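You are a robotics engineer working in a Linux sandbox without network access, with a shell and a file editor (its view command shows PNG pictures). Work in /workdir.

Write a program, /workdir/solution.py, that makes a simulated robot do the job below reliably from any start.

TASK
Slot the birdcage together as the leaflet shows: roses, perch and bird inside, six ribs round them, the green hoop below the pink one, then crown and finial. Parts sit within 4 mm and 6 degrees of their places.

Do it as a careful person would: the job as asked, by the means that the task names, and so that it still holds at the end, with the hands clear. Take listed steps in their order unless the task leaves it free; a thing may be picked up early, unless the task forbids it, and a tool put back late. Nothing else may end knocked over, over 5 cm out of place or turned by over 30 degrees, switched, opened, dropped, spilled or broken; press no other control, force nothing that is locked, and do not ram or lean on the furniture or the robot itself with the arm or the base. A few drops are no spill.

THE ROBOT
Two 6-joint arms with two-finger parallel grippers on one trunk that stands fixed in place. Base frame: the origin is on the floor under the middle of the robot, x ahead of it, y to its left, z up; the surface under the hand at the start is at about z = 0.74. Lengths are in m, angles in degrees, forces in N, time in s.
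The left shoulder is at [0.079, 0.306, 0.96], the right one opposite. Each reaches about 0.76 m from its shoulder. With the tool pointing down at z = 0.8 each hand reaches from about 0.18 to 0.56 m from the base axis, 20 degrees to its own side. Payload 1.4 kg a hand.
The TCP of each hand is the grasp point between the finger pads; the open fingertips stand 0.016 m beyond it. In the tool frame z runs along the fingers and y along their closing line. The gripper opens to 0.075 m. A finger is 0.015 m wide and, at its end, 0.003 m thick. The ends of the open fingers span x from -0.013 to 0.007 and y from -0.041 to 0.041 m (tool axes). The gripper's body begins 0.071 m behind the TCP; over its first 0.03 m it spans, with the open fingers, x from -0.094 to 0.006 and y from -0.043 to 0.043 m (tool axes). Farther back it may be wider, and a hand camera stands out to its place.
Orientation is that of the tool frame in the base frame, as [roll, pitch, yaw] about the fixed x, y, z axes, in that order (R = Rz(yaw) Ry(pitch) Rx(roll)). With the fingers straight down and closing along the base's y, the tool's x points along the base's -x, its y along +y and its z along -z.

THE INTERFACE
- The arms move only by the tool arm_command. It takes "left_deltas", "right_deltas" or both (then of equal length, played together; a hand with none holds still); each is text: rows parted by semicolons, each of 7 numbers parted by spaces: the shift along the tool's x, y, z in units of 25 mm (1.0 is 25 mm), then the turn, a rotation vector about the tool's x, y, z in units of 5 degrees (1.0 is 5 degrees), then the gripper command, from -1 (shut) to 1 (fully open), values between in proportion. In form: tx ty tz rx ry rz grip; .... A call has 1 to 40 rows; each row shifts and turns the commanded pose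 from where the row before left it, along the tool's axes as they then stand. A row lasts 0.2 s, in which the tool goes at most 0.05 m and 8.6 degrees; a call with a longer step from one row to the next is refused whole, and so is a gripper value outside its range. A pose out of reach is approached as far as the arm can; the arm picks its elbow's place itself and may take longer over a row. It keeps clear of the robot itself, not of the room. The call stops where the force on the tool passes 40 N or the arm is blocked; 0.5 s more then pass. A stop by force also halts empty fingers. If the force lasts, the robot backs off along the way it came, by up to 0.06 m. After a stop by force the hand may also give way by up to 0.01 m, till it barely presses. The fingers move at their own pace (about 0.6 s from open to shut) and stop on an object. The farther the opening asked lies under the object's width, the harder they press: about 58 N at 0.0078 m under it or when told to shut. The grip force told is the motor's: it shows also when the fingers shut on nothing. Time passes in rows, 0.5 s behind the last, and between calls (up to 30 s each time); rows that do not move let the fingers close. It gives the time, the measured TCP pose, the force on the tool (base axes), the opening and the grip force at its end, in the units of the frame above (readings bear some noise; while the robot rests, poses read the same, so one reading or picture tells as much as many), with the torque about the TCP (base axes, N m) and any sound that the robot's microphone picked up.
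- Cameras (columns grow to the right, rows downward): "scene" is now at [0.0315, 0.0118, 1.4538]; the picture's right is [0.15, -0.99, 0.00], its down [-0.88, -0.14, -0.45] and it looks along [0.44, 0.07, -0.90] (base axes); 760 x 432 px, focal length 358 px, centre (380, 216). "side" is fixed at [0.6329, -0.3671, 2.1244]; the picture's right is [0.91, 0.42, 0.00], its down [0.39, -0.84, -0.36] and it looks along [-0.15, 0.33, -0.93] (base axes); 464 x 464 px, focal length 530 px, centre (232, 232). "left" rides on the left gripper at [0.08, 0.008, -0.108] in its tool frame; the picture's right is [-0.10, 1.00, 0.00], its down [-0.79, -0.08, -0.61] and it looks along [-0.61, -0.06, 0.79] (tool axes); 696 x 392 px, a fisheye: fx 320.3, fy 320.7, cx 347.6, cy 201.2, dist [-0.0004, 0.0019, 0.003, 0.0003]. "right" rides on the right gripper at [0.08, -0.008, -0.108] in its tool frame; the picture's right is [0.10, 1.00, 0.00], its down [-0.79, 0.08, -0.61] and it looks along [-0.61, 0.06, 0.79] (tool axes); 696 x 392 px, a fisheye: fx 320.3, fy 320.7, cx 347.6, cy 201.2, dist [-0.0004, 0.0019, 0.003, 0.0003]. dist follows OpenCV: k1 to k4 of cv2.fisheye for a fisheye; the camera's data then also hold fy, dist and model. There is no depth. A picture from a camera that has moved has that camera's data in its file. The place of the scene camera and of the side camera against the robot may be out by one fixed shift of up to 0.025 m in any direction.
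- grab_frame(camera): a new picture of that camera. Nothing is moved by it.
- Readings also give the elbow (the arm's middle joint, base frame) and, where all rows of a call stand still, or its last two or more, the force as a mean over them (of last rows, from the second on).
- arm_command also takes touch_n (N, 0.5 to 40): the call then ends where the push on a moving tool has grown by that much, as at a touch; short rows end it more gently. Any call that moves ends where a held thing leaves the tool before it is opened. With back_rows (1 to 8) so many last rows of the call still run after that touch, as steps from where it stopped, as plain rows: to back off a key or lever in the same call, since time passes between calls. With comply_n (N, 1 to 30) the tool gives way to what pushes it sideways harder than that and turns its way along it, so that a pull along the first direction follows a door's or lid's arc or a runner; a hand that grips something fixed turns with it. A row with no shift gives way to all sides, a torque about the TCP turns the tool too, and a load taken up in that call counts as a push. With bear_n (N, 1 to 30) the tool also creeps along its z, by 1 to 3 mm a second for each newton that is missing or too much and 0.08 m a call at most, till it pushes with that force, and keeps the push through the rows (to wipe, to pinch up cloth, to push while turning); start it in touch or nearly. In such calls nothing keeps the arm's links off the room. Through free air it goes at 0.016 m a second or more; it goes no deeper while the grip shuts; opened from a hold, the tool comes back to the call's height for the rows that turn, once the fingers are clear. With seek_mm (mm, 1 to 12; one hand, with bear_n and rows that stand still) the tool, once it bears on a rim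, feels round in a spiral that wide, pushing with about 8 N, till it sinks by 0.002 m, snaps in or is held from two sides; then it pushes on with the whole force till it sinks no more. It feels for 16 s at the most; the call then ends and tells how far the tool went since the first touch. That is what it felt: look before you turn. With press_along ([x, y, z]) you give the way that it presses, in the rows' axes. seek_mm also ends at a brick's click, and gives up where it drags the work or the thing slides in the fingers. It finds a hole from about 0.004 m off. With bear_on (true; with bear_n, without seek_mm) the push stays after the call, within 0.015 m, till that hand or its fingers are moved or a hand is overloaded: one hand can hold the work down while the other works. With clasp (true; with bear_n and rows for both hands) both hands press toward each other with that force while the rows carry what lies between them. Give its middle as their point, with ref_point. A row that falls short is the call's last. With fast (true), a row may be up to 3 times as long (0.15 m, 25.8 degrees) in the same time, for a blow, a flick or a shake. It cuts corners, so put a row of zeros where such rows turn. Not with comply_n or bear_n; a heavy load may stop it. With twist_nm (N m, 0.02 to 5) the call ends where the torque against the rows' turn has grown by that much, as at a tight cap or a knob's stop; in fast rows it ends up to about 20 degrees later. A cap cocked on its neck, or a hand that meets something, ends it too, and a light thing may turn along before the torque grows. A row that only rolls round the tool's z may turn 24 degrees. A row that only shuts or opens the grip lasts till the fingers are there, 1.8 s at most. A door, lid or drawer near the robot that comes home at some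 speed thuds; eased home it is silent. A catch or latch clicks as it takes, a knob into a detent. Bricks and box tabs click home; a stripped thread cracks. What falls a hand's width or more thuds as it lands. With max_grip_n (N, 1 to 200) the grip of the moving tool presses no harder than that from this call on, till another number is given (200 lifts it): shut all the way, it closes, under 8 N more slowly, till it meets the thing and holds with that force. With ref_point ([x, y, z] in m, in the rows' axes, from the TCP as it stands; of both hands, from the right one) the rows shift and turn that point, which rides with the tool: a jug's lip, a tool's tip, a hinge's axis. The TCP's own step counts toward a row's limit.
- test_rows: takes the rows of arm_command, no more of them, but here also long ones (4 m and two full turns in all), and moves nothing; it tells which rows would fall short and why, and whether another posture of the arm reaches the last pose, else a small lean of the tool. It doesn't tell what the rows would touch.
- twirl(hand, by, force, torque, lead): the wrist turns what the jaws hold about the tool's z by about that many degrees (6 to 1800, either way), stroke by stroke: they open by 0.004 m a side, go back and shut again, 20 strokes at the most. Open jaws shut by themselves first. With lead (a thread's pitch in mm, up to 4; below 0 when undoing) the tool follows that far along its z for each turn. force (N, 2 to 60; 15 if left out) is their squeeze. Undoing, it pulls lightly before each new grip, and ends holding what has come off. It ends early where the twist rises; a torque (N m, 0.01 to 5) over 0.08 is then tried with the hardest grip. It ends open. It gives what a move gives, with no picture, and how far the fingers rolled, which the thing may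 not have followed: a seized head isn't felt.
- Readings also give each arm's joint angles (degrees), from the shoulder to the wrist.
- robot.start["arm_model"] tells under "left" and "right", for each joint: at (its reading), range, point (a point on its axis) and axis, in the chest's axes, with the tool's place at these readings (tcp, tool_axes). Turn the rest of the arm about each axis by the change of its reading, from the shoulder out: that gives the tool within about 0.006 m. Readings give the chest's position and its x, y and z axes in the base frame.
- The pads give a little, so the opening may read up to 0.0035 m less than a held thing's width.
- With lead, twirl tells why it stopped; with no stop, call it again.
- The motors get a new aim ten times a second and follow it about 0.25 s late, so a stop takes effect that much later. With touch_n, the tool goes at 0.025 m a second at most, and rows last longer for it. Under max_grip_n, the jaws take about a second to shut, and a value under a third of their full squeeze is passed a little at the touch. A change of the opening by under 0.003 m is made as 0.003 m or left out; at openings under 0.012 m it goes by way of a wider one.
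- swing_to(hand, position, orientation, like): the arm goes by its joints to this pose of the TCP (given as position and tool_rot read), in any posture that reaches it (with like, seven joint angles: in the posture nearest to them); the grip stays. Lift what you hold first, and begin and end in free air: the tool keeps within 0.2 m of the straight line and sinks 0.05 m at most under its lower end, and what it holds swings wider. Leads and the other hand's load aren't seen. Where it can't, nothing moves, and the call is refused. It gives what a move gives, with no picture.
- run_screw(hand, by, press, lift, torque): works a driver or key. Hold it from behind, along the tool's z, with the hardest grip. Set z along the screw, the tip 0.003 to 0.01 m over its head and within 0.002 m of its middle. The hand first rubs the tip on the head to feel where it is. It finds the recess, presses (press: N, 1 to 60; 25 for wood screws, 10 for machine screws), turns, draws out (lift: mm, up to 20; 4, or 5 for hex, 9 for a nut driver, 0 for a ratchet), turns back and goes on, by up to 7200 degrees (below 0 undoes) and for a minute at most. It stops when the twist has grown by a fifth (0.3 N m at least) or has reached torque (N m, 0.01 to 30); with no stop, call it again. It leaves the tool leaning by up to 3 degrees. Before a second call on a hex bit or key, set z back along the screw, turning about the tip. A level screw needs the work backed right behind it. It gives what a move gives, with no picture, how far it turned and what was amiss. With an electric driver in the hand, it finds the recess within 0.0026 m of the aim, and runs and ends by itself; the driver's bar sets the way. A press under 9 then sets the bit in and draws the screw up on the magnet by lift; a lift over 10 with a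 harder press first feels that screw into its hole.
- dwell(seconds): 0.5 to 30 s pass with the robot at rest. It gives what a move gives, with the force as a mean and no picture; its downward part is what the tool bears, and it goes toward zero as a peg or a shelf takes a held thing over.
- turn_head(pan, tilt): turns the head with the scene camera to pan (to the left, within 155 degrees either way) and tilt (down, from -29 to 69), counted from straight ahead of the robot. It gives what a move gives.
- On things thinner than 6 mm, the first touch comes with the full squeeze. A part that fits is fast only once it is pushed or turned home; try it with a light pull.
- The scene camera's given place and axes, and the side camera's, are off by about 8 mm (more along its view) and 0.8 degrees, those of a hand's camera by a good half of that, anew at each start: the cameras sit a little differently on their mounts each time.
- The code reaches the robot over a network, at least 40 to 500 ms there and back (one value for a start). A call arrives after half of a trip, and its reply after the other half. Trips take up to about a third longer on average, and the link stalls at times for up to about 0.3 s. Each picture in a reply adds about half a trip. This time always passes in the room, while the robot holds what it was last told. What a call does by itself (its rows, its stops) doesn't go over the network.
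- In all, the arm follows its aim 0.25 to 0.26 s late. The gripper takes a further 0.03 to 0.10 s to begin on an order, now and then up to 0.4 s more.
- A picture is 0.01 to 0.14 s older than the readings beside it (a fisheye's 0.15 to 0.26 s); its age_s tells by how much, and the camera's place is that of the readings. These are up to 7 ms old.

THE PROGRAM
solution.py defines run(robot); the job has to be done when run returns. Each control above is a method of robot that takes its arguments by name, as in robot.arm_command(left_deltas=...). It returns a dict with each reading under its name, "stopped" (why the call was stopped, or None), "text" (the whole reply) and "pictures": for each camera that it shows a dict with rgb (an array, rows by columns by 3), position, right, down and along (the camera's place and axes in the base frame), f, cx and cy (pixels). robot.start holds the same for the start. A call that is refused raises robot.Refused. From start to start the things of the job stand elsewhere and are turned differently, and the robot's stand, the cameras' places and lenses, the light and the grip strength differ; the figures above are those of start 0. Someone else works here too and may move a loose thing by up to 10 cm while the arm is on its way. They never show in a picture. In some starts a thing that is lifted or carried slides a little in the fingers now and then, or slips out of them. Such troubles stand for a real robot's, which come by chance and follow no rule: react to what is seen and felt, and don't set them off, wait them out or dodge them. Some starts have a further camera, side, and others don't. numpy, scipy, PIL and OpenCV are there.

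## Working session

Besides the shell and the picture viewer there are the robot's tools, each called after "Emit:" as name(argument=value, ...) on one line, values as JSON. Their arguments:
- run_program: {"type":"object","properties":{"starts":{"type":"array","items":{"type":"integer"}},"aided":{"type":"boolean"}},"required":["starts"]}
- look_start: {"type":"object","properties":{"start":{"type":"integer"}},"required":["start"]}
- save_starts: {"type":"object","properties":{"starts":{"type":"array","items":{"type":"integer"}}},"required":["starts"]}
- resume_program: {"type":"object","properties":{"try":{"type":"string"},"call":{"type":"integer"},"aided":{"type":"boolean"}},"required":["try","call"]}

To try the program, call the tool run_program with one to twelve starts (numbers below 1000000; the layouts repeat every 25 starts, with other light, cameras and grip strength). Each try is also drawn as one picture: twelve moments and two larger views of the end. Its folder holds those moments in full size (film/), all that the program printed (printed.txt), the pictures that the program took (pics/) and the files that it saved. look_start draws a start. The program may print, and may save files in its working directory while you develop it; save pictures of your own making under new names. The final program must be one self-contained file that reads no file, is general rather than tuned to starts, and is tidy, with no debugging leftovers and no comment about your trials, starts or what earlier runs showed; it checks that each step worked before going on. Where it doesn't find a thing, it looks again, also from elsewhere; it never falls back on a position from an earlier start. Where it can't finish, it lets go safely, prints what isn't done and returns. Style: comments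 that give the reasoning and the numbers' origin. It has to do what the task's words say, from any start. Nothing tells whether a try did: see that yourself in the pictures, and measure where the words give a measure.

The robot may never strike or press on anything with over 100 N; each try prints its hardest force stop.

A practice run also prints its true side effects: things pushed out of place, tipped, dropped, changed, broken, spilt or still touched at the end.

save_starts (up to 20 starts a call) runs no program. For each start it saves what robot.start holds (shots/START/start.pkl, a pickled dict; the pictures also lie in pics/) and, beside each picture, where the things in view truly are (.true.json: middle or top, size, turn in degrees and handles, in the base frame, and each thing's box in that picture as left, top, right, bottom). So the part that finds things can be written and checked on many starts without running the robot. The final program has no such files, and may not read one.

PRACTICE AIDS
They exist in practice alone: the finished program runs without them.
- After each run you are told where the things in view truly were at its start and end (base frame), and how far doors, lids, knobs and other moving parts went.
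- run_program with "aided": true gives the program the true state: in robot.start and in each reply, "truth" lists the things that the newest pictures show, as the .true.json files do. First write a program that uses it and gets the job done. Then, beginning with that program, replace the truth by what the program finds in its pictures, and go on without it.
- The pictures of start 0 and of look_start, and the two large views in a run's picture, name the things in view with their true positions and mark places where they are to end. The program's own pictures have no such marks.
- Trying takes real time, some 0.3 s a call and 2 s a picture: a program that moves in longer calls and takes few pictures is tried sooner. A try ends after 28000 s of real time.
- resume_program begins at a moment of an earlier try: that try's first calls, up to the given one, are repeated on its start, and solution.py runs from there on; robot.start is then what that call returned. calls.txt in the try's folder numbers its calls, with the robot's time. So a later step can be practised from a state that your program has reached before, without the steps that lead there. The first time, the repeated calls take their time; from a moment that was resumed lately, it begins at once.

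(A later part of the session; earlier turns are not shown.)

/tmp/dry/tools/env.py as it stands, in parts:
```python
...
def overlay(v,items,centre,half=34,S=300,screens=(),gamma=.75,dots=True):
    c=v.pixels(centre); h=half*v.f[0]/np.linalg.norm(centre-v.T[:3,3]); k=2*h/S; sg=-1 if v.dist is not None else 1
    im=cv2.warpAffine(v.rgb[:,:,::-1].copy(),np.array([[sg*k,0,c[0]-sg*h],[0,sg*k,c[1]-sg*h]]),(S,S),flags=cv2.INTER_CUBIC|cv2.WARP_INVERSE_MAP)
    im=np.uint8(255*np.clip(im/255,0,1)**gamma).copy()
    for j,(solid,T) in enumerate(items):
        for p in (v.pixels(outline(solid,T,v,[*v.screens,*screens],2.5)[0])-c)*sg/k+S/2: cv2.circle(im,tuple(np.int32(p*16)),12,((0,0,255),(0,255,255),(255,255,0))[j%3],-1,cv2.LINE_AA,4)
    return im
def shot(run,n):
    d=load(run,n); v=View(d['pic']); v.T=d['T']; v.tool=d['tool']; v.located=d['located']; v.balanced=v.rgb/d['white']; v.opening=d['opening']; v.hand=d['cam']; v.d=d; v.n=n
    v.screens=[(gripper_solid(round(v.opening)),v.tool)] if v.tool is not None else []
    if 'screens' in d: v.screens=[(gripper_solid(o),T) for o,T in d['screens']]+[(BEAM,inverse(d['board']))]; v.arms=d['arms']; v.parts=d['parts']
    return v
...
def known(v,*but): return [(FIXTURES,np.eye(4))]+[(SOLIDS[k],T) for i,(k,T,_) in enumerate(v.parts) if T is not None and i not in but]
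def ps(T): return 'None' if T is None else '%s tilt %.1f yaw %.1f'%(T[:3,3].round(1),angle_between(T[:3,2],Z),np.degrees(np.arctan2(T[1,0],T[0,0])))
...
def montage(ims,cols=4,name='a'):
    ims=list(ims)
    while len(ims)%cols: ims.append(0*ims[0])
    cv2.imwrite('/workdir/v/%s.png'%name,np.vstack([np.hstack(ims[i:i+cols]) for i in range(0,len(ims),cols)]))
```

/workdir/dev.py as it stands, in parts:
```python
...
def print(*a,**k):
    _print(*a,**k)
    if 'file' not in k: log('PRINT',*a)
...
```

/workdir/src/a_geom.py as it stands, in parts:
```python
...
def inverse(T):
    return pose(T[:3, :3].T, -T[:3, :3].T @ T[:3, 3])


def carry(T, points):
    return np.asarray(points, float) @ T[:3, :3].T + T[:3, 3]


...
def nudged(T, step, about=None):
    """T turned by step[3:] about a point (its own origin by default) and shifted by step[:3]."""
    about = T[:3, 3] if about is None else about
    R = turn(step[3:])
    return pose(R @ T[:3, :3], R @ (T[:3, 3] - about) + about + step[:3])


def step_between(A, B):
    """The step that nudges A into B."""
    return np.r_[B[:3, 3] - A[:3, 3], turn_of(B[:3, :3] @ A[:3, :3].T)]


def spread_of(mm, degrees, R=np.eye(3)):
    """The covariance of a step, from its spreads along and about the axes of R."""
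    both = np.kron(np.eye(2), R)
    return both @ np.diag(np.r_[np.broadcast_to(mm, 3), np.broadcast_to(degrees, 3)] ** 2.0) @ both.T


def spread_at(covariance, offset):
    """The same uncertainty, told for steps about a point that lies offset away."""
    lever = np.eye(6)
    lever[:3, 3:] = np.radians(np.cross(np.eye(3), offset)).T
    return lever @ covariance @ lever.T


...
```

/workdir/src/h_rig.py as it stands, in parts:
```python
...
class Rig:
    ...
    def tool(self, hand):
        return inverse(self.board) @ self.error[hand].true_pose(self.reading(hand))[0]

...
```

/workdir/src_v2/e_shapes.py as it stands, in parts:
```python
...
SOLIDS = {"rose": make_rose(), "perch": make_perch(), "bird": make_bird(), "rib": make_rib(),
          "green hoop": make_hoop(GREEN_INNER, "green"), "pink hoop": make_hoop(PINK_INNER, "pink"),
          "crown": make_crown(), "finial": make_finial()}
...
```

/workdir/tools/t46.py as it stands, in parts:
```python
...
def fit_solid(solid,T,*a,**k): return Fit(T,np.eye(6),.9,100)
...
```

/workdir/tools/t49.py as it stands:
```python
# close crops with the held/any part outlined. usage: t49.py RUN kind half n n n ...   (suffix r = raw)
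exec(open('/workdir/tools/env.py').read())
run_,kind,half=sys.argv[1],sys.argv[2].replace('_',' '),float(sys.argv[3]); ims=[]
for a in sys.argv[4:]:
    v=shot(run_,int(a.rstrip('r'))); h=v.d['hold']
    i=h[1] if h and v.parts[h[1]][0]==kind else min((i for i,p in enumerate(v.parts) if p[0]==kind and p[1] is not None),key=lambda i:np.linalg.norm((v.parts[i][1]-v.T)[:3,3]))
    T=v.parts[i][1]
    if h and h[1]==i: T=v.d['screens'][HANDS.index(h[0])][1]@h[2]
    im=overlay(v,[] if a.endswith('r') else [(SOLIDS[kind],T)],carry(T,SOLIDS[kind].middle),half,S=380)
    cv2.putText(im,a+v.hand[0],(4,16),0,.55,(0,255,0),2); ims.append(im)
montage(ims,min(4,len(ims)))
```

```bash
cd /workdir && cat src/c_board.py src/f_fit.py; sed -n 150,173p src/e_shapes.py
```

```text
# ----------------------------------------------------------------------------------------------
# The craft board. Its frame is the one that all work is done in: origin on the mat under the middle
# of the cage floor, x away from the robot, z up. The sizes were measured against the mat's grid.
# ----------------------------------------------------------------------------------------------

MAT = (-214.8, 145.4, -449.6, 449.6)      # x from, x to, y from, y to
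MAT_THICKNESS, TABLE_HEIGHT, TABLE_FRONT = 6, 740, -250
GRID, CELL = (-195, 125, -430, 430), 20   # the outermost grid lines, and their pitch
FLOOR_RADIUS, FLOOR_TOP = 82, 25.2
ROSE_RADIUS, SLOT_RADIUS = 29, 58         # from the floor's middle to the roses' holes and the ribs' slots
RACK, RACK_TOP = (-35, 5.5, 125, 395.5), 20
STRIP, STRIP_TOP = (-178.2, -151.6, -139.8, 200.3), 12
STRIP_HOLES = [(-165, y, STRIP_TOP) for y in range(-120, 181, 60)]
RAILS = [((-60, 80, y + side - 4, y + side + 4), 8) for y in (-187, -366) for side in (-34, 34)]   # under the hoops
BATTENS = [(RACK, RACK_TOP), (STRIP, STRIP_TOP), *RAILS]


def in_box(p, box, grow=0.0):
    return ((p[..., 0] > box[0] - grow) & (p[..., 0] < box[1] + grow)
            & (p[..., 1] > box[2] - grow) & (p[..., 1] < box[3] + grow))


def ground_under(points, grow=2.0):
    return np.where(in_box(points, MAT, grow), 0.0, -MAT_THICKNESS)


def support_under(points, grow=0.0):
    """The height of what a thing would come to lie on: table, mat, a batten or the cage's floor."""
    z = np.where(np.hypot(points[..., 0], points[..., 1]) < FLOOR_RADIUS + grow, FLOOR_TOP, ground_under(points, grow))
    for box, top in BATTENS:
        z = np.where(in_box(points, box, grow), top, z)
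    return z


def mat_mask(view):
    """The mat is the only teal thing: green well over red, blue between the two."""
    r, g, b = cv2.split(cv2.GaussianBlur(view.rgb, (0, 0), 1.2) + 4)
    return (g > 1.14 * r) & (g > 0.99 * b) & (b > 0.93 * r) & (g > 20)


def white_of(view):
    """The colour that the cage's floor has in this light, from the mat's, or None with too little mat in view."""
    mat = mat_mask(view)
    return np.median(view.rgb[mat], 0) * np.float32([2.95, 1.95, 2.17]) if mat.sum() > 5000 else None


def sees_mat(eye, rays):
    """Which rays end on bare mat, given the fixtures that stand on it."""
    slope = rays[:, :2] / np.maximum(-rays[:, 2:], 1e-3)
    bare = in_box(eye[:2] + slope * (eye[2] + MAT_THICKNESS / 2), MAT, 1.0)
    for share in (0, 0.5, 1):
        bare &= np.hypot(*(eye[:2] + slope * (eye[2] - share * FLOOR_TOP)).T) > FLOOR_RADIUS
        bare &= ~in_box(eye[:2] + slope * (eye[2] - share * RACK_TOP), RACK)
        bare &= ~in_box(eye[:2] + slope * (eye[2] - share * STRIP_TOP), STRIP)
    return bare


def find_board(views):
    """The board's rough pose in the base frame: the one that best explains which pixels are teal."""
    looks = []
    for view in views:
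        v, u = np.mgrid[4:view.height:9, 4:view.width:9].reshape(2, -1)
        rays = view.own_rays(np.c_[u, v]) @ view.told[:3, :3].T
        use = (rays[:, 2] < -0.3) & (view.rgb[v, u].max(1) > 45)
        looks.append((view.told[:3, 3], rays[use], mat_mask(view)[v, u][use]))

    def placed(x, y, yaw):
        return pose(turn(Z * yaw), [x, y, TABLE_HEIGHT + MAT_THICKNESS])

    def cost(place):
        back, total = inverse(placed(*place)), 0
        for eye, rays, teal in looks:
            bare = sees_mat(carry(back, eye), rays @ back[:3, :3].T)
            total += np.sum(teal & ~bare) + 0.3 * np.sum(bare & ~teal)      # arms and parts hide some mat
        return total

    best = min(itertools.product(range(350, 651, 60), range(-240, 241, 60), (-15, 0, 15)), key=cost)
    for step in (30, 30, 15, 15, 8, 4):
        best = min((best + np.array(d) * [step, step, step / 6] for d in itertools.product((0, -1, 1), repeat=3)), key=cost)
    return placed(*best)
# ----------------------------------------------------------------------------------------------
# Fitting a shape's outline to the edges in one or more pictures
# ----------------------------------------------------------------------------------------------

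def likeness(rgb, colour):
    """From 0 to 1: how well white-balanced colours go with an entry (or array of entries) of COLOURS."""
    log, entry = np.log(np.maximum(rgb, 0) + 0.04), COLOUR_TABLE[colour]
    light = np.log(np.maximum(rgb.mean(-1), 0) + 0.04)
    off = (((log[..., 0] - log[..., 1] - entry[..., 0]) / entry[..., 2]) ** 2
           + ((log[..., 2] - log[..., 1] - entry[..., 1]) / entry[..., 3]) ** 2
           + ((light - np.clip(light, entry[..., 4], entry[..., 5])) / 0.2) ** 2)
    return np.exp(-0.5 * np.maximum(off - 1, 0))


def behind_balls(eye, rays, distance, balls):
    offsets = np.reshape(balls[0], (-1, 3)) - eye
    along = rays @ offsets.T
    return ((np.sum(offsets ** 2, 1) - along ** 2 < np.square(balls[1])) & (along > balls[1])
            & (along < np.reshape(distance, (-1, 1)))).any(1)


def in_sight(eye, points, screens, balls, slack=1.0):
    rays, distance = unit(points - eye), np.linalg.norm(points - eye, axis=1)
    free = ~behind_balls(eye, rays, distance, balls)
    for solid, T in screens:
        free[free] = solid.cast(T, eye, rays[free])[0] > distance[free] - slack
    return free


def unhidden(view, points, screens, slack=1.0):
    """Which points the camera sees past the arms and the given (solid, pose) pairs."""
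    free = view.shows(view.pixels(points))
    free[free] = in_sight(view.T[:3, 3], points[free], screens, view.arms, slack)
    return free


def outline(solid, T, view, screens=(), pitch=2.0):
    """Visible outline points about pitch pixels apart: place, outward direction, colour inside, roughness."""
    eye = view.T[:3, 3]
    local_eye = (eye - T[:3, 3]) @ T[:3, :3]
    points, outward, colours = [], [], []
    for corners, middle, colour in zip(solid.corners, solid.middles, solid.colours):
        sight, offsets = unit(middle - local_eye), corners - local_eye
        right = unit(np.array([sight[1] - 0.3 * sight[2], 0.5 * sight[2] - sight[0], 0.3 * sight[0] - 0.5 * sight[1]]))
        flat = offsets @ np.array([right, np.cross(sight, right)]).T / np.maximum(offsets @ sight, 1)[:, None] * view.f[0]
        loop = cv2.convexHull(flat.astype(np.float32), returnPoints=False)[:, 0]
        loop = np.r_[loop, loop[0]]
        way = np.r_[0, np.cumsum(np.linalg.norm(np.diff(flat[loop], axis=0), axis=1) + 1e-9)]
        stops = np.arange(min(pitch, way[-1]) / 2, way[-1], pitch)
        k = np.searchsorted(way, stops) - 1
        edges = corners[loop[k + 1]] - corners[loop[k]]
        found = corners[loop[k]] + edges * ((stops - way[k]) / (way[k + 1] - way[k]))[:, None]
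        points.append(found)
        outward.append(np.cross(edges, found - local_eye))
        colours.append(np.full(len(found), colour))
    local, colours = np.vstack(points), np.concatenate(colours)
    points, outward = carry(T, local), unit(np.vstack(outward)) @ T[:3, :3].T
    distance = np.linalg.norm(points - eye, axis=1)
    pixel = (distance / view.f[0])[:, None] * outward
    keep = solid.cast(T, eye, unit(points + 1.0 * pixel - eye))[1] != colours
    reach, inside = solid.cast(T, eye, unit(points[keep] - 1.0 * pixel[keep] - eye))
    keep[keep] = (inside == colours[keep]) & (reach > distance[keep] - 0.6 * solid.radius - 3)
    for side in (-2, 2):
        keep[keep] = unhidden(view, points[keep] + side * pixel[keep], screens)
    return points[keep], outward[keep], colours[keep], solid.rough(local[keep])


GRID_LINE = -1      # in place of a colour: a thin light line on the mat rather than an edge


def edge_strength(line, colours):
    """Along rows of colours half a pixel apart: a signal that peaks at edges, and each place's worth as one."""
    inside, outside = (line[:, :-8] + line[:, 1:-7]) / 2, (line[:, 8:] + line[:, 7:-1]) / 2
    change, tint = line[:, 6:-2] + line[:, 5:-3] - line[:, 3:-5] - line[:, 2:-6], unit(inside + outside + 0.05)
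    size = np.sqrt(np.sum(change ** 2, -1) + 3 * np.sum(np.cross(change, tint) ** 2, -1))
    # Thin lines and shadows leave the tint alike on both sides, so tint counts more than brightness.
    jump = outside - inside
    contrast = np.sqrt(np.sum(jump ** 2, -1) + 12 * np.sum(np.cross(jump, tint) ** 2, -1))
    contrast /= np.linalg.norm(inside + outside, axis=-1) / 2 + 0.15
    weight = (contrast ** 2 / (contrast ** 2 + 0.2 ** 2) * (0.15 + 0.85 * likeness(inside, colours[:, None]))
              * (1 - 0.5 * likeness(outside, colours[:, None])))
    return size, weight


def line_strength(line):
    light = np.log(line.sum(-1) + 0.1)
    ridge = (light[:, 3:-5] + light[:, 4:-4] + light[:, 5:-3]) / 3 - (light[:, :-8] + light[:, 8:]) / 2
    sides = np.minimum(*(likeness(side, COLOUR_NAMES.index("mat")) for side in (line[:, :-8], line[:, 8:])))
    return ridge, sides * np.maximum(ridge, 0) ** 2 / (ridge ** 2 + 0.035 ** 2)


def edge_candidates(view, pixels, normals, colours, reach):
    """The four likeliest edges on each search line: offsets (px) and weights from 0 to 1."""
    step = 0.5
    offsets = np.arange(-reach - 3, reach + 3.01, step)
    spots, along = pixels[:, None] + offsets[:, None] * normals[:, None], normals[:, None, ::-1] * [1, -1]
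    if colours[0] == GRID_LINE:
        size, weight = line_strength(sum(sample(view.balanced, spots + k * along) for k in (-2.4, -0.8, 0.8, 2.4)) / 4)
    else:
        size, weight = edge_strength(sum(sample(view.balanced, spots + k * along) for k in (-0.5, 0.5)) / 2, colours)
    before, here, after = size[:, :-2], size[:, 1:-1], size[:, 2:]
    weight = weight[:, 1:-1] * ((here > before) & (here >= after))
    places = offsets[5:-5] + step * np.clip((before - after) / np.minimum(2 * (before + after - 2 * here), -1e-9), -1, 1)
    best = np.argsort(-weight, 1)[:, :4]
    return np.take_along_axis(places, best, 1), np.take_along_axis(weight, best, 1)


Fit = collections.namedtuple("Fit", "T covariance support count")


def fit_edges(outlines, guess, covariance, rounds=4, tries=1500):
    """The pose near guess whose outlines lie best on edges. outlines(T) gives (view, outline) pairs.

    covariance is the guess's, for a step about its origin. support is the share of the outline that found its edge."""
    dice, prior = np.random.default_rng(1), np.linalg.inv(covariance)
    T, spread = guess, covariance
    for round_ in range(rounds):
        J, places, weights, blur = [], [], [], []
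        for view, (points, outward, colours, rough) in outlines(T):
            if len(points):
                pixels = view.pixels(points)
                normals = view.pixels(points + 0.1 * outward) - pixels
                scale = np.linalg.norm(normals, axis=1) * 10
                J.append(np.c_[outward, np.radians(np.cross(points - T[:3, 3], outward))] * scale[:, None])
                reach = int(np.clip(2.5 * np.sqrt(np.sum(J[-1] @ spread * J[-1], 1).max()) + 3, 4, 40))
                found = edge_candidates(view, pixels, unit(normals), colours, reach)
                places.append(found[0]), weights.append(found[1]), blur.append(rough * scale)
        if sum(map(len, J)) < 12:
            return Fit(guess, covariance, 0.0, 0)
        J, places, weights, blur = np.vstack(J), np.vstack(places), np.vstack(weights), np.concatenate(blur)
        home, x = step_between(T, guess), np.zeros(6)
        # Neighbouring points err together: about ten of them count as one measurement.
        worth = 0.1
        if round_ < rounds - 2:
            some = slice(None, None, len(J) // 150 + 1)
            cloud = spread
            for width in (2.5, 1.8, 1.3):
                steps = np.vstack([x, x + dice.standard_normal((tries, 6)) @ np.linalg.cholesky(cloud).T])
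                miss = ((steps @ J[some].T)[..., None] - places[some]).astype(np.float32)
                score = (weights[some] * np.exp(-0.5 * miss ** 2 / (width ** 2 + blur[some, None] ** 2))).max(2).mean(1)
                score = 3 * worth * len(J) * score - 0.5 * np.sum((steps - home) @ prior * (steps - home), 1)
                top = steps[np.argsort(-score)[:25]]
                x, cloud = top[0], (top - top[0]).T @ (top - top[0]) / len(top) + 0.003 * spread
        for width in (1.5, 1.5, 1.0, 1.0, 0.8, 0.8):
            variance = (width ** 2 + blur ** 2)[:, None]
            miss = places - (J @ x)[:, None]
            match = weights * np.exp(-0.5 * miss ** 2 / variance)
            share = worth * match / (match.sum(1, keepdims=True) + 0.12) / (0.4 ** 2 + blur[:, None] ** 2)
            H = (J.T * share.sum(1)) @ J + prior
            x = x + np.linalg.solve(H, J.T @ (share * miss).sum(1) + prior @ (home - x))
        T, spread = nudged(T, x), 0.12 * spread + 4 * np.linalg.inv(H)
    support = np.minimum(1.6 * (weights * np.exp(-0.5 * miss ** 2 / (1.2 ** 2 + blur[:, None] ** 2))).max(1), 1)
    return Fit(T, np.linalg.inv(H), support.mean(), len(J))


def fit_solid(solid, guess, covariance, views, screens=(), **options):
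    """Each view brings its own fingers as screens; further screens are whatever else may stand in the way."""
    pitch = 2.0 if solid.radius < 50 else 3.5
    return fit_edges(lambda T: [(v, outline(solid, T, v, [*v.screens, *screens], pitch)) for v in views],
                     guess, covariance, **options)


def board_marks():
    """Points 1 mm apart on the board's sharp edges and grid lines: place, tangent, outward direction, colour."""
    marks = []

    def line(a, b, colour):
        a, b = np.array(a, float), np.array(b, float)
        count = int(np.linalg.norm(b - a))
        marks.append(np.c_[a + (np.arange(count)[:, None] + 0.5) / count * (b - a),
                           np.tile(np.r_[unit(b - a), np.cross(unit(b - a), Z), colour], (count, 1))])

    def box(sides, z, colour, T=np.eye(4)):
        corners = carry(T, [(sides[i], sides[j], z) for i, j in ((0, 2), (1, 2), (1, 3), (0, 3), (0, 2))])
        for a, b in zip(corners, corners[1:]):
            line(a, b, COLOUR_NAMES.index(colour))

    def circle(centre, radius, colour):
        out = heading(np.arange(0, 360, 57.3 / radius))
        marks.append(np.c_[centre + radius * out, np.cross(Z, out), out, np.full(len(out), COLOUR_NAMES.index(colour))])

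    box(MAT, 0, "mat"), box(RACK, RACK_TOP, "wood"), box(STRIP, STRIP_TOP, "wood")
    circle(Z * FLOOR_TOP, FLOOR_RADIUS, "white"), circle(Z * FLOOR_TOP, 3.55, "hole")
    for angle in (60, -60, 180):
        circle(heading(angle) * ROSE_RADIUS + Z * FLOOR_TOP, 2.6, "hole")
    for angle in range(30, 360, 60):
        box((SLOT_RADIUS - 8.1, SLOT_RADIUS + 8.1, -2, 2), FLOOR_TOP, "hole", pose(turn(Z * angle)))
    for x in np.arange(GRID[0], GRID[1] + 1, CELL):
        line((x, GRID[2], 0), (x, GRID[3], 0), GRID_LINE)
    for y in np.arange(GRID[2], GRID[3] + 1, CELL):
        line((GRID[0], y, 0), (GRID[1], y, 0), GRID_LINE)
    marks = np.vstack(marks)
    return marks[:, :3], marks[:, 3:6], marks[:, 6:9], marks[:, 9].astype(int)


MARKS = board_marks()
LOCATED = 0.58          # a true fit of the board has a support of 0.65 to 0.95, one that is a cell off about 0.5


def locate_camera(view, covariance, screens=()):
    """Fits the board into a picture taken from about view.T. Returns a Fit of the camera's pose."""
    points, tangents, outward, colours = MARKS
    eye, pixels = view.T[:3, 3], view.pixels(points)
    across = unit(np.cross(tangents, points - eye))
    squeeze = np.sum(across * outward, 1)
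    across *= np.sign(squeeze)[:, None]
    scale = view.f[0] / np.linalg.norm(points - eye, axis=1)
    # Thinned out evenly in the picture; the floor's holes count most, as they are what the parts go into.
    pitch = np.select([colours == GRID_LINE, colours == COLOUR_NAMES.index("hole")], [9.0, 1.5], 5.0)
    way = np.cumsum(np.minimum(np.linalg.norm(view.pixels(points + tangents) - pixels, axis=1) / pitch, 1))
    keep = (np.diff(np.floor(way), prepend=0) > 0) & view.shows(pixels, 6)
    keep &= np.abs(squeeze) * scale * np.select([colours == GRID_LINE, pitch < 2], [CELL / 7, 4.6 / 2.5], 10) > 1
    keep[keep] = unhidden(view, points[keep] + 0.3 * Z, [(FIXTURES, np.eye(4)), *view.screens, *screens], 3)

    def outlines(*groups):
        return lambda T: [(view, (carry(T, points[g]), across[g] @ T[:3, :3].T, colours[g], rough + np.zeros(g.sum())))
                          for g, rough in groups]

    holes = pitch < 2
    edges, lines = [(keep & ~holes & (colours != GRID_LINE), 0.6), (keep & holes, 0.1)], [(keep & (colours == GRID_LINE), 0)]
    # The edges say which cell of the grid it is; the grid then gives the fine fit.
    covariance, T = spread_at(covariance, -eye), np.eye(4)
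    if np.trace(covariance[:3, :3]) > 3 * 3.0 ** 2:
        coarse = fit_edges(outlines(*edges), T, covariance, 4)
        T, covariance = coarse.T, np.linalg.inv(np.linalg.inv(12 * coarse.covariance) + np.linalg.inv(covariance))
    fit = fit_edges(outlines(*edges, *lines), T, covariance, 3, 600)
    return Fit(inverse(fit.T) @ view.T, spread_at(fit.covariance, eye), fit.support, fit.count)


# Where the hand cameras are meant to sit, as the start's data give it. Each is really some mm off.
MOUNT = {"left": pose(turn([-28.47, -31.37, 91.74]), [79.9, 7.7, -107.6]),
         "right": pose(turn([-30.55, -27.71, 81.08]), [79.9, -7.7, -107.6])}


def find_mount(hand, views):
    """The camera's true place on the gripper, from the outline of the open fingers in its own pictures."""
    def finger_edges(view, T):
        z, low = np.arange(15, -48, -1.0), np.arange(15, -20, -0.7)
        thick, back = np.interp(-z, -FINGER[:, 0], FINGER[:, 2]), np.interp(low, [-20, -10, 0, 8, 16],
                                                                            [-31.8, -25.6, -19.2, -12.6, -5.4])
        points, outward = [], []
        for side in (-1, 1):
            for curve, out in ((np.c_[0 * z + FINGER_FRONT, side * (view.opening / 2 + thick), z], side * Y),
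                               (np.c_[back, 0 * low + side * view.opening / 2, low], -side * Y)):
                curve = carry(T, curve)
                across = unit(np.cross(np.gradient(curve, axis=0), curve - view.T[:3, 3]))
                points.append(curve), outward.append(across * np.sign(across @ out)[:, None])
        points = np.vstack(points)
        return points, np.vstack(outward), np.full(len(points), COLOUR_NAMES.index("dark")), np.zeros(len(points))

    views = [copy.copy(view) for view in views]
    for view in views:
        view.T = MOUNT[hand]
    fit = fit_edges(lambda T: [(v, finger_edges(v, T)) for v in views], np.eye(4),
                    spread_at(spread_of(4.5, 0.3), -MOUNT[hand][:3, 3]), 5)
    return inverse(fit.T) @ MOUNT[hand], fit.support
GREEN_INNER, PINK_INNER = 66.5, 60.5
SOLIDS = {"rose": make_rose(), "perch": make_perch(), "bird": make_bird(), "rib": make_rib(),
          "green hoop": make_hoop(GREEN_INNER, "green"), "pink hoop": make_hoop(PINK_INNER, "pink"),
          "crown": make_crown(), "finial": make_finial()}

FIXTURES = Solid([(lathe([(0, FLOOR_RADIUS), (FLOOR_TOP, FLOOR_RADIUS)], 48), "white"),
                  (lathe([(0, FLOOR_RADIUS + 4), (5, FLOOR_RADIUS + 4)], 48), "white")]
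                 + [(block(box[:2], box[2:], [0, top]), "wood") for box, top in BATTENS])

# A finger in the tool's frame, from its tip back: z, x of its back edge, thickness. Its front edge is at x = 6.
FINGER = np.array([[16, -5.4, 2.4], [8, -12.6, 3.85], [0, -19.2, 5.3], [-10, -26, 7], [-20, -37, 10.9],
                   [-33, -54, 16.3], [-48, -95, 22.6], [-66, -95, 28]])
FINGER_FRONT, WIDEST = 6, 75


@functools.lru_cache(64)
def gripper_solid(opening):
    pieces = [(block([-90, 5], [-48, 48], [-88, -62]), "dark"),
              (lathe([(-200, 29), (-88, 29)], 10) - X * 44, "dark")]
    for side in (-1, 1):
        for rows in (FINGER[:4], FINGER[3:6], FINGER[5:]):
            pieces.append(([(x, side * (opening / 2 + y), z) for z, back, thick in rows
                            for x in (FINGER_FRONT, back) for y in (0, thick)], "dark"))
    return Solid(pieces)
```

```bash
cd /workdir && export OMP_NUM_THREADS=1 OPENBLAS_NUM_THREADS=1 && sed -n 1,150p src/e_shapes.py; python tools/t49.py 16s30 bird 40 80 81 82 83 84r 85r 86r 87r 84 85 87 88
```

```text
# ----------------------------------------------------------------------------------------------
# Shapes. Everything is a union of convex pieces, which serves for outlines, for what hides what, and
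# for clearance. Sizes come from close pictures taken against the mat's grid. A part's origin is the
# point where it sits when it is in its place, z up.
# ----------------------------------------------------------------------------------------------

# Colours after white balance, as log(red/green), log(blue/green), their spreads, and a range of log brightness.
COLOURS = {
    "white": (0.00, 0.03, 0.10, 0.10, -1.2, 0.6),
    "dark": (0.00, 0.00, 0.15, 0.15, -3.0, -1.0),
    "hole": (0.00, 0.00, 0.15, 0.15, -3.0, -0.6),
    "mat": (-0.36, -0.11, 0.10, 0.08, -1.9, -0.3),
    "gold": (0.22, -0.70, 0.16, 0.25, -1.6, 0.4),
    "wood": (0.15, -0.22, 0.14, 0.16, -1.6, 0.4),
    "orange": (0.35, -0.60, 0.20, 0.30, -1.5, 0.3),
    "blue": (-0.45, 0.30, 0.22, 0.14, -1.6, 0.3),
    "rose": (0.48, 0.25, 0.22, 0.14, -2.2, 0.3),
    "stem": (-0.10, -0.35, 0.18, 0.20, -2.8, -0.9),
    "pink": (0.33, 0.08, 0.13, 0.07, -1.5, 0.4),
    "green": (-0.22, -0.26, 0.10, 0.09, -1.5, 0.4),
}
COLOUR_NAMES = list(COLOURS)
COLOUR_TABLE = np.array(list(COLOURS.values()), np.float32)


class Solid:
    """pieces: (corner points, colour). rough(points) tells by how many mm the real outline may stray."""

    def __init__(self, pieces, rough=None):
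        hulls = [ConvexHull(corners) for corners, _ in pieces]
        self.corners = [h.points[h.vertices] for h in hulls]
        self.planes = [np.unique(h.equations.round(5), axis=0) for h in hulls]
        self.colours = np.array([COLOUR_NAMES.index(colour) for _, colour in pieces])
        self.middles = np.array([(c.min(0) + c.max(0)) / 2 for c in self.corners])
        self.radii = np.array([np.linalg.norm(c - m, axis=1).max() for c, m in zip(self.corners, self.middles)])
        self.all_corners = np.vstack(self.corners)
        self.middle = (self.all_corners.min(0) + self.all_corners.max(0)) / 2
        self.radius = np.linalg.norm(self.all_corners - self.middle, axis=1).max()
        self.rough = rough or (lambda points: np.zeros(len(points)))
        self._triangles = np.vstack([h.points[h.simplices] for h in hulls])
        self._skins = {}

    def skin(self, spacing=2.5):
        """Points on the surface, about one to a cube of that size."""
        if spacing not in self._skins:
            sides = self._triangles[:, 1:] - self._triangles[:, :1]
            area = np.linalg.norm(np.cross(sides[:, 0], sides[:, 1]), axis=1) / 2
            dice = np.random.default_rng(0)
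            which = dice.choice(len(area), int(6 * area.sum() / spacing ** 2), p=area / area.sum())
            points = np.einsum("nk,nkj->nj", dice.dirichlet((1, 1, 1), len(which)), self._triangles[which])
            self._skins[spacing] = points[np.unique(np.round(points / spacing), axis=0, return_index=True)[1]]
        return self._skins[spacing]

    def cast(self, T, eye, rays):
        """How far each ray goes till it meets the solid at pose T, and the colour that it meets (-1: none)."""
        eye, rays = (eye - T[:3, 3]) @ T[:3, :3], rays @ T[:3, :3]
        distance, colour = np.full(len(rays), np.inf), np.full(len(rays), -1)
        if not np.any(np.sum((self.middle - eye) ** 2) - (rays @ (self.middle - eye)) ** 2 < self.radius ** 2):
            return distance, colour
        offsets = self.middles - eye
        along = rays @ offsets.T
        near = (np.sum(offsets ** 2, 1) - along ** 2 < self.radii ** 2) & (along > -self.radii)
        for k in np.nonzero(near.any(0))[0]:
            those, planes = np.nonzero(near[:, k])[0], self.planes[k]
            slope = rays[those] @ planes[:, :3].T
            at = -(planes[:, :3] @ eye + planes[:, 3]) / np.where(slope == 0, 1e-12, slope)
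            enters, leaves = np.where(slope < 0, at, 0).max(1), np.where(slope >= 0, at, np.inf).min(1)
            hit = (enters < leaves) & (enters < distance[those])
            distance[those[hit]], colour[those[hit]] = enters[hit], self.colours[k]
        return distance, colour


def lathe(profile, sides=20):
    """Corners of a body of revolution; profile is (z, radius) pairs. The polygon has the circle's mean radius."""
    ring = heading(np.arange(sides) * 360 / sides) * (1 + (np.pi / sides) ** 2 / 3)
    return np.vstack([ring * r + Z * z for z, r in profile])


def block(x, y, z):
    return np.array(list(itertools.product(x, y, z)), float)


def egg(centre, radii, pitch=0.0):
    ball = lathe([(np.sin(a), np.cos(a)) for a in np.radians(np.arange(-80, 81, 20))], 16) * 1.01
    return ball * radii @ turn(-Y * pitch).T + centre


def peg(radius, length, colour="wood"):
    return lathe([(-length, 0.5 * radius), (0.25 * radius - length, 0.85 * radius),
                  (0.6 * radius - length, radius), (0.5, radius)], 12), colour


def make_rose():
    return Solid([peg(2.25, 8, "stem"), (lathe([(0, 6.1), (2, 6.1), (5, 4.8), (7, 4.8)]), "stem"),
                  (lathe([(7, 5.5), (9.5, 8.8), (13, 11.6), (16.5, 13.2), (20, 10.5), (24, 5.5)]), "rose")],
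                 rough=lambda p: np.interp(p[:, 2], [6, 13], [0, 1.5]))


def make_perch():
    return Solid([peg(3.5, 10), (lathe([(0, 9), (3.5, 9), (6.5, 6)]), "gold"),
                  (lathe([(6, 6), (18, 6.8), (37, 5.8)]), "gold"), (lathe([(37, 5.8), (42, 8), (51, 8)]), "gold")])


def make_bird():
    tail = np.vstack([block([-13], [-4.5, 4.5], [11, 13.5]), block([-26], [-6, 6], [17, 19.5])])
    beak = lathe([(0, 2.2), (6.5, 0.3)], 8) @ turn(Y * 90).T + [19.5, 0, 26]
    return Solid([peg(2.5, 8), (lathe([(0, 6), (5, 5)]), "gold"), (egg([1, 0, 14], [17, 10, 11], 20), "blue"),
                  (egg([13.5, 0, 26.7], [7.2, 7.2, 7.2]), "blue"), (beak, "orange"), (tail, "blue"),
                  (egg([-2, 8.8, 15], [13, 2.2, 6], 10), "blue"), (egg([-2, -8.8, 15], [13, 2.2, 6], 10), "blue")])


def make_finial():
    return Solid([peg(2.5, 8), (lathe([(0, 6.5), (2, 6.5), (5, 3.5)]), "white"),
                  (lathe([(5, 3.5), (8, 6), (12, 7.7), (15, 8), (19, 7.4), (24, 5.2), (28, 2.5)]), "white"),
                  (lathe([(28, 2.5), (29.5, 3.6), (32, 0.6)], 12), "white")])


def make_crown():
    return Solid([(lathe([(0, 27.5), (11, 27.5), (15, 25), (18.5, 18), (20.5, 9), (21, 3)], 36), "gold")])


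# A rib, as rungs from its outer to its inner edge: (distance from the cage's axis, height over the floor).
RIB_RUNGS = np.array([
    [66, -18, 50, -18], [66, 0, 50, 0], [72, 0, 44.2, 0], [72, 2.5, 44.2, 2.5], [72, 7, 52.7, 7], [72, 25, 54.7, 25],
    [72, 35, 55, 35], [66, 35, 55, 35], [66, 42, 55.2, 42], [66, 70, 52.7, 70], [66, 87, 51.3, 87],
    [60, 87, 51.3, 87], [60, 105, 50.7, 105], [57.7, 119, 48.7, 117], [51.5, 131, 43.7, 127],
    [42, 142, 33.7, 137], [30.7, 149.5, 21.7, 143], [30.7, 155, 11, 144.5], [20.2, 155, 11, 155],
    [20.2, 161, 11, 161], [17.7, 164.7, 11, 165]])
RIB_THICKNESS = 4


def make_rib():
    """The origin is the middle of the tab at the shoulder; x points out of the cage."""
    pieces = []
    for low, high in zip(RIB_RUNGS, RIB_RUNGS[1:]):
        if (low[1::2] != high[1::2]).any():
            quad = np.r_[low, high].reshape(4, 2)
            pieces.append(([(r - SLOT_RADIUS, side * RIB_THICKNESS / 2, z) for r, z in quad for side in (-1, 1)], "white"))
    return Solid(pieces)


def make_hoop(inner, colour):
    """A flat ring 6 mm thick with a scalloped rim and two tabs along x."""
    pieces = [([heading(a + b) * r + Z * z for b in (-5, 5) for r in (inner + 0.15, inner + 10.5) for z in (0, 6)], colour)
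              for a in range(0, 360, 10)]
    pieces += [(block([side * (inner + 8), side * (inner + 35)], [-7, 7], [0, 6]), colour) for side in (-1, 1)]
    return Solid(pieces, rough=lambda p: 1.0 * (np.abs(np.hypot(p[:, 0], p[:, 1]) - inner - 10.5) < 2))


GREEN_INNER, PINK_INNER = 66.5, 60.5
```

View /workdir/v/a.png

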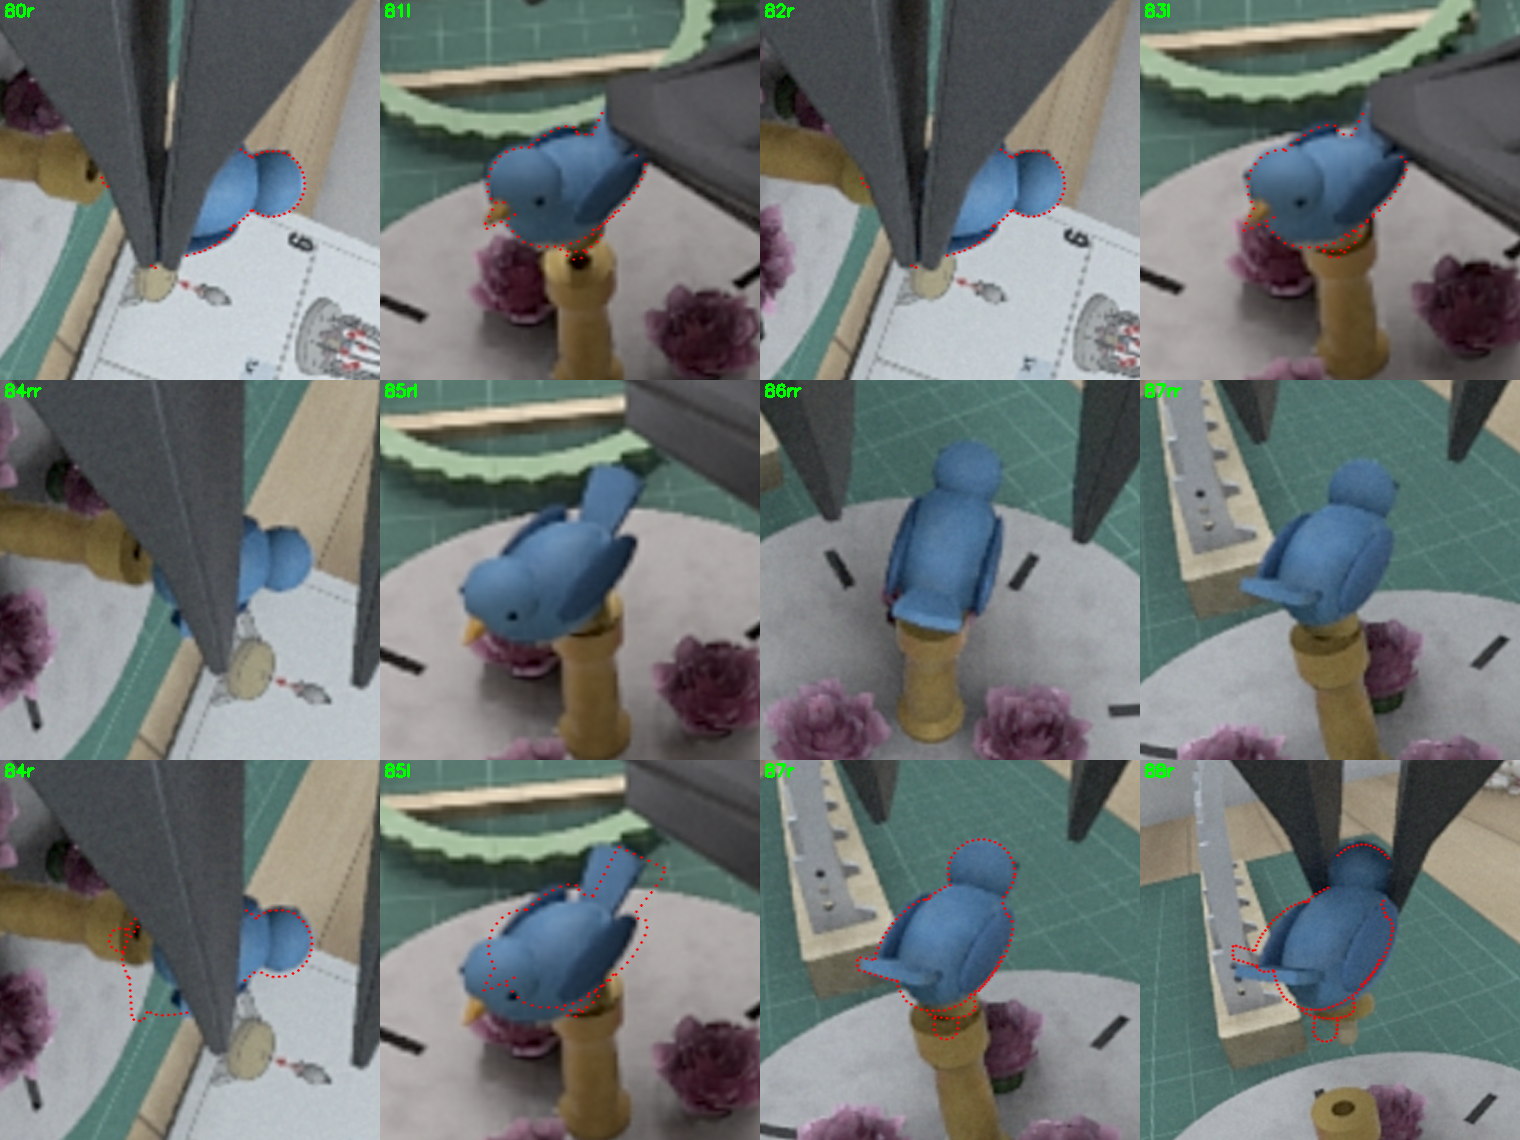

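```bash
cd /workdir && export OMP_NUM_THREADS=1 OPENBLAS_NUM_THREADS=1 && cat src/d_arm.py | sed -n 55,127p; cat > tools/t53.py <<'E'
exec(open('/workdir/tools/env.py').read())
run_='16s28'; ims=[]
for n in (146,148,150,152,154):
    own,w=shot(run_,n),shot(run_,n+1); hand,i,P=w.d['hold']; tool=own.tool; kn=known(w,i); own.screens=w.screens; solid=SOLIDS['rib']
    def fit(pivot,mm,deg,views=(own,w)):
        T=tool@nudged(P,np.r_[0,0,0,0,pivot,0],Z*7); sp=spread_at(spread_of(mm,deg,tool[:3,:3]),T[:3,3]-carry(tool,Z*7))
        return fit_solid(solid,T,sp,views,kn)
    def each(T): return [(lambda f:'%.2f/%d'%(f.support,f.count))(fit_solid(solid,T,spread_of(.01,.01),[v],kn,rounds=1)) for v in (own,w)]
    print(n)
    for a in [(0,[1.2,.7,1.2],np.array([1,1.5,1])),(0,[4,1,4],[2.5,4.5,2.5]),(-10,[4,1,4],[2.5,4.5,2.5]),(10,[4,1,4],[2.5,4.5,2.5])]:
        f=fit(*a); print('  ',a[0],'%.2f'%f.support,each(f.T),step_between(P,inverse(tool)@f.T),ps(f.T))
    ims+=[overlay(v,[(solid,f.T)],carry(f.T,solid.middle),110,380) for v in (own,w)]
montage(ims[:8],4)
E
python tools/t53.py
```

```text
    wrist = plane @ about(1, pitch)
    T = np.zeros(np.shape(pitch) + (4, 4))
    T[..., :3, :3] = wrist @ about(2, q[4]) @ about(1, np.pi / 2) @ about(2, q[5])
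    T[..., :3, 3], T[..., 3, 3] = points[..., 5, :] + T[..., :3, :3] @ WRIST_TO_TCP, 1
    axes = np.stack([plane[..., 2], plane[..., 1], plane[..., 1], plane[..., 1], wrist[..., 2], T[..., :3, 2]], -2)
    return points, axes, T


def tool_turn(towards, tilt, roll=0.0):
    """The tool leaning from straight down towards a heading, its camera behind and below when roll is 0."""
    return turn(Z * towards) @ turn(-Y * tilt) @ turn(Y * 180) @ turn(Z * roll)


class ArmError:
    """Learns, from located pictures, how far the true tool pose lies from the one that the motors tell.

    A Gaussian process in the base frame: joint offsets, sag under gravity and a shift of the whole board explain
    most of it; a part that is smooth in the posture and a part that fades with travel take the rest."""

    def __init__(self, hand, read):
        self.hand, self.sights, self.solved = hand, [], None
        self.last_joints, self.travel, self.play = joints_for(hand, read)[0], 0.0, 0.0

    def _after(self, joints):
        """The degrees travelled in all, and the side to which the azimuth's gear play (0.3 degrees) is taken up."""
        change = joints - self.last_joints
        return self.travel + np.abs(change).max(), np.clip(self.play + change[0] / 0.15, -1, 1)

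    def moved_to(self, read):
        joints = joints_for(self.hand, read)[0]
        (self.travel, self.play), self.last_joints = self._after(joints), joints

    def _terms(self, read):
        joints = joints_for(self.hand, read)[0]
        points, axes, T = chain(self.hand, joints)
        J = np.c_[np.radians(np.cross(axes, T[:3, 3] - points)), axes].T
        masses = np.array([points[2], points[3], carry(T, [-44, 0, -100])])
        carried = np.array([[0, 0, 0], [1.5, 1, 1], [0, 1, 1], [0, 0, 1], [0, 0, 1], [0, 0, 0.3]])
        load = (np.einsum("jmk,jk->jm", np.cross(masses - points[:, None], -Z), axes) * carried).sum(1)
        whole = np.eye(6)
        whole[:3, 3:] = np.radians(np.cross(np.eye(3), T[:3, 3] - SHOULDER[self.hand])).T
        travel, play = self._after(joints)
        linear = np.c_[2.0 * J, J * load / [1, 1000, 500, 150, 150, 40], whole * [10, 10, 4, 0.7, 0.7, 1],
                       np.kron(np.eye(2), T[:3, :3]) * [0.7, 0.7, 0.7, 0.3, 0.3, 0.3], 0.1 * play * J[:, 0]]
        return joints, travel, linear, np.c_[J * [0.5, 0.5, 0.7, 1, 1, 1], np.diag([2.5, 2.5, 2.5, 0.2, 0.2, 0.2])]

    @staticmethod
    def _kernel(a, b):
        apart = np.sum(((a[0][:, None] - b[0]) / 35) ** 2, -1)
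        near = 0.2 ** 2 * np.exp(-0.5 * apart) + 0.15 ** 2 * np.exp(-np.abs(a[1][:, None] - b[1]) / 60)
        return (np.concatenate(a[2]) @ np.concatenate(b[2]).T
                + np.kron(near, np.ones((6, 6))) * (np.concatenate(a[3]) @ np.concatenate(b[3]).T))

    def learn(self, read, true, covariance):
        self.sights = self.sights[-39:] + [(*self._terms(read), step_between(read, true), covariance)]
        known = [np.array(column) for column in zip(*self.sights)]
        gain = np.linalg.inv(self._kernel(known, known) + block_diag(*known[5]))
        self.solved = known, gain, gain @ known[4].ravel()

    def true_pose(self, read):
        """The likeliest true pose for a reading, and its covariance."""
        here = [np.array([term]) for term in self._terms(read)]
        if self.solved is None:
            return read, self._kernel(here, here)
        known, gain, weights = self.solved
        link = self._kernel(here, known)
        return nudged(read, link @ weights), self._kernel(here, here) - link @ gain @ link.T

    def reading_for(self, true):
        read = true
        for _ in range(3):
            read = nudged(read, step_between(self.true_pose(read)[0], true))
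        return read
146
   0 0.73 ['0.74/86', '0.71/59'] [ 0.18 -0.05  0.32  0.13 -0.3   0.35] [-50.7 -28.3  44.6] tilt 0.4 yaw -150.1
   0 0.72 ['0.74/86', '0.71/59'] [ 0.2  -0.05  0.34  0.17 -0.33  0.42] [-50.6 -28.3  44.6] tilt 0.5 yaw -150.2
   -10 0.69 ['0.74/89', '0.65/53'] [-0.01 -0.03  0.37  0.15 -1.66  0.5 ] [-50.5 -28.2  44.7] tilt 1.7 yaw -150.2
   10 0.72 ['0.74/86', '0.70/59'] [ 0.21 -0.05  0.32  0.17 -0.27  0.4 ] [-50.7 -28.3  44.6] tilt 0.4 yaw -150.2
148
   0 0.60 ['0.80/80', '0.24/40'] [ 1.82  0.26 -3.22  0.11  0.89  0.57] [-42.7 -24.   39.5] tilt 2.8 yaw -150.1
   0 0.58 ['0.82/81', '0.30/64'] [ 2.84  0.04 -9.35 -0.22  8.21  0.08] [-47.7 -27.2  41.4] tilt 4.5 yaw -149.6
   -10 0.62 ['0.78/75', '0.16/35'] [-0.93  0.57  6.01  0.9  -6.1   1.38] [-34.7 -18.8  37.9] tilt 9.8 yaw -151.2
   10 0.67 ['0.78/82', '0.58/96'] [ 6.2   0.03 -8.58 -0.21 12.02 -0.01] [-48.3 -27.7  38. ] tilt 8.3 yaw -149.6
150
   0 0.62 ['0.77/84', '0.32/43'] [ 1.13 -0.    0.21 -0.07 -0.28  0.04] [-53.7 -30.2  40.3] tilt 0.8 yaw -150.0
   0 0.62 ['0.75/86', '0.44/61'] [ 1.75 -0.19 -4.57 -0.42  7.07 -0.49] [-57.4 -32.6  42.2] tilt 8.1 yaw -149.6
   -10 0.62 ['0.76/86', '0.39/52'] [ 1.44  0.03  1.69  0.06 -4.49  0.11] [-52.7 -29.6  39.3] tilt 3.5 yaw -150.1
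   10 0.69 ['0.76/87', '0.60/78'] [ 1.03 -0.22 -5.09 -0.15 10.58 -0.48] [-57.5 -32.7  43.1] tilt 11.6 yaw -149.9
152
   0 0.63 ['0.76/93', '0.36/51'] [-0.06 -0.14  0.01  0.14 -0.11 -0.28] [-50.4 -29.1  45.8] tilt 0.4 yaw -149.7
   0 0.63 ['0.75/93', '0.36/50'] [-0.09 -0.14  0.06  0.15 -0.28 -0.29] [-50.4 -29.1  45.8] tilt 0.4 yaw -149.7
   -10 0.63 ['0.75/99', '0.36/48'] [-0.66 -0.07  0.81  0.14 -3.1  -0.05] [-49.6 -28.5  45.9] tilt 2.9 yaw -149.7
   10 0.71 ['0.79/83', '0.64/86'] [-0.8  -0.23 -5.42 -0.04 11.09 -0.47] [-54.1 -31.4  49.1] tilt 11.3 yaw -149.7
154
   0 0.66 ['0.77/76', '0.37/31'] [ 0.64  0.16 -0.35 -0.16  0.3   0.05] [-43.5 -25.4  33.4] tilt 2.2 yaw -149.8
   0 0.65 ['0.76/76', '0.40/35'] [ 1.51  0.13 -1.   -0.27  1.26 -0.01] [-44.3 -25.9  32.9] tilt 1.2 yaw -149.7
   -10 0.66 ['0.76/81', '0.34/27'] [ 1.97  0.25  1.95 -0.24 -3.93  0.12] [-42.3 -24.6  31.1] tilt 6.4 yaw -149.7
   10 0.67 ['0.78/73', '0.58/106'] [-0.12  0.03 -6.02 -0.36 12.3  -0.05] [-47.4 -27.9  36.7] tilt 9.8 yaw -149.8
```

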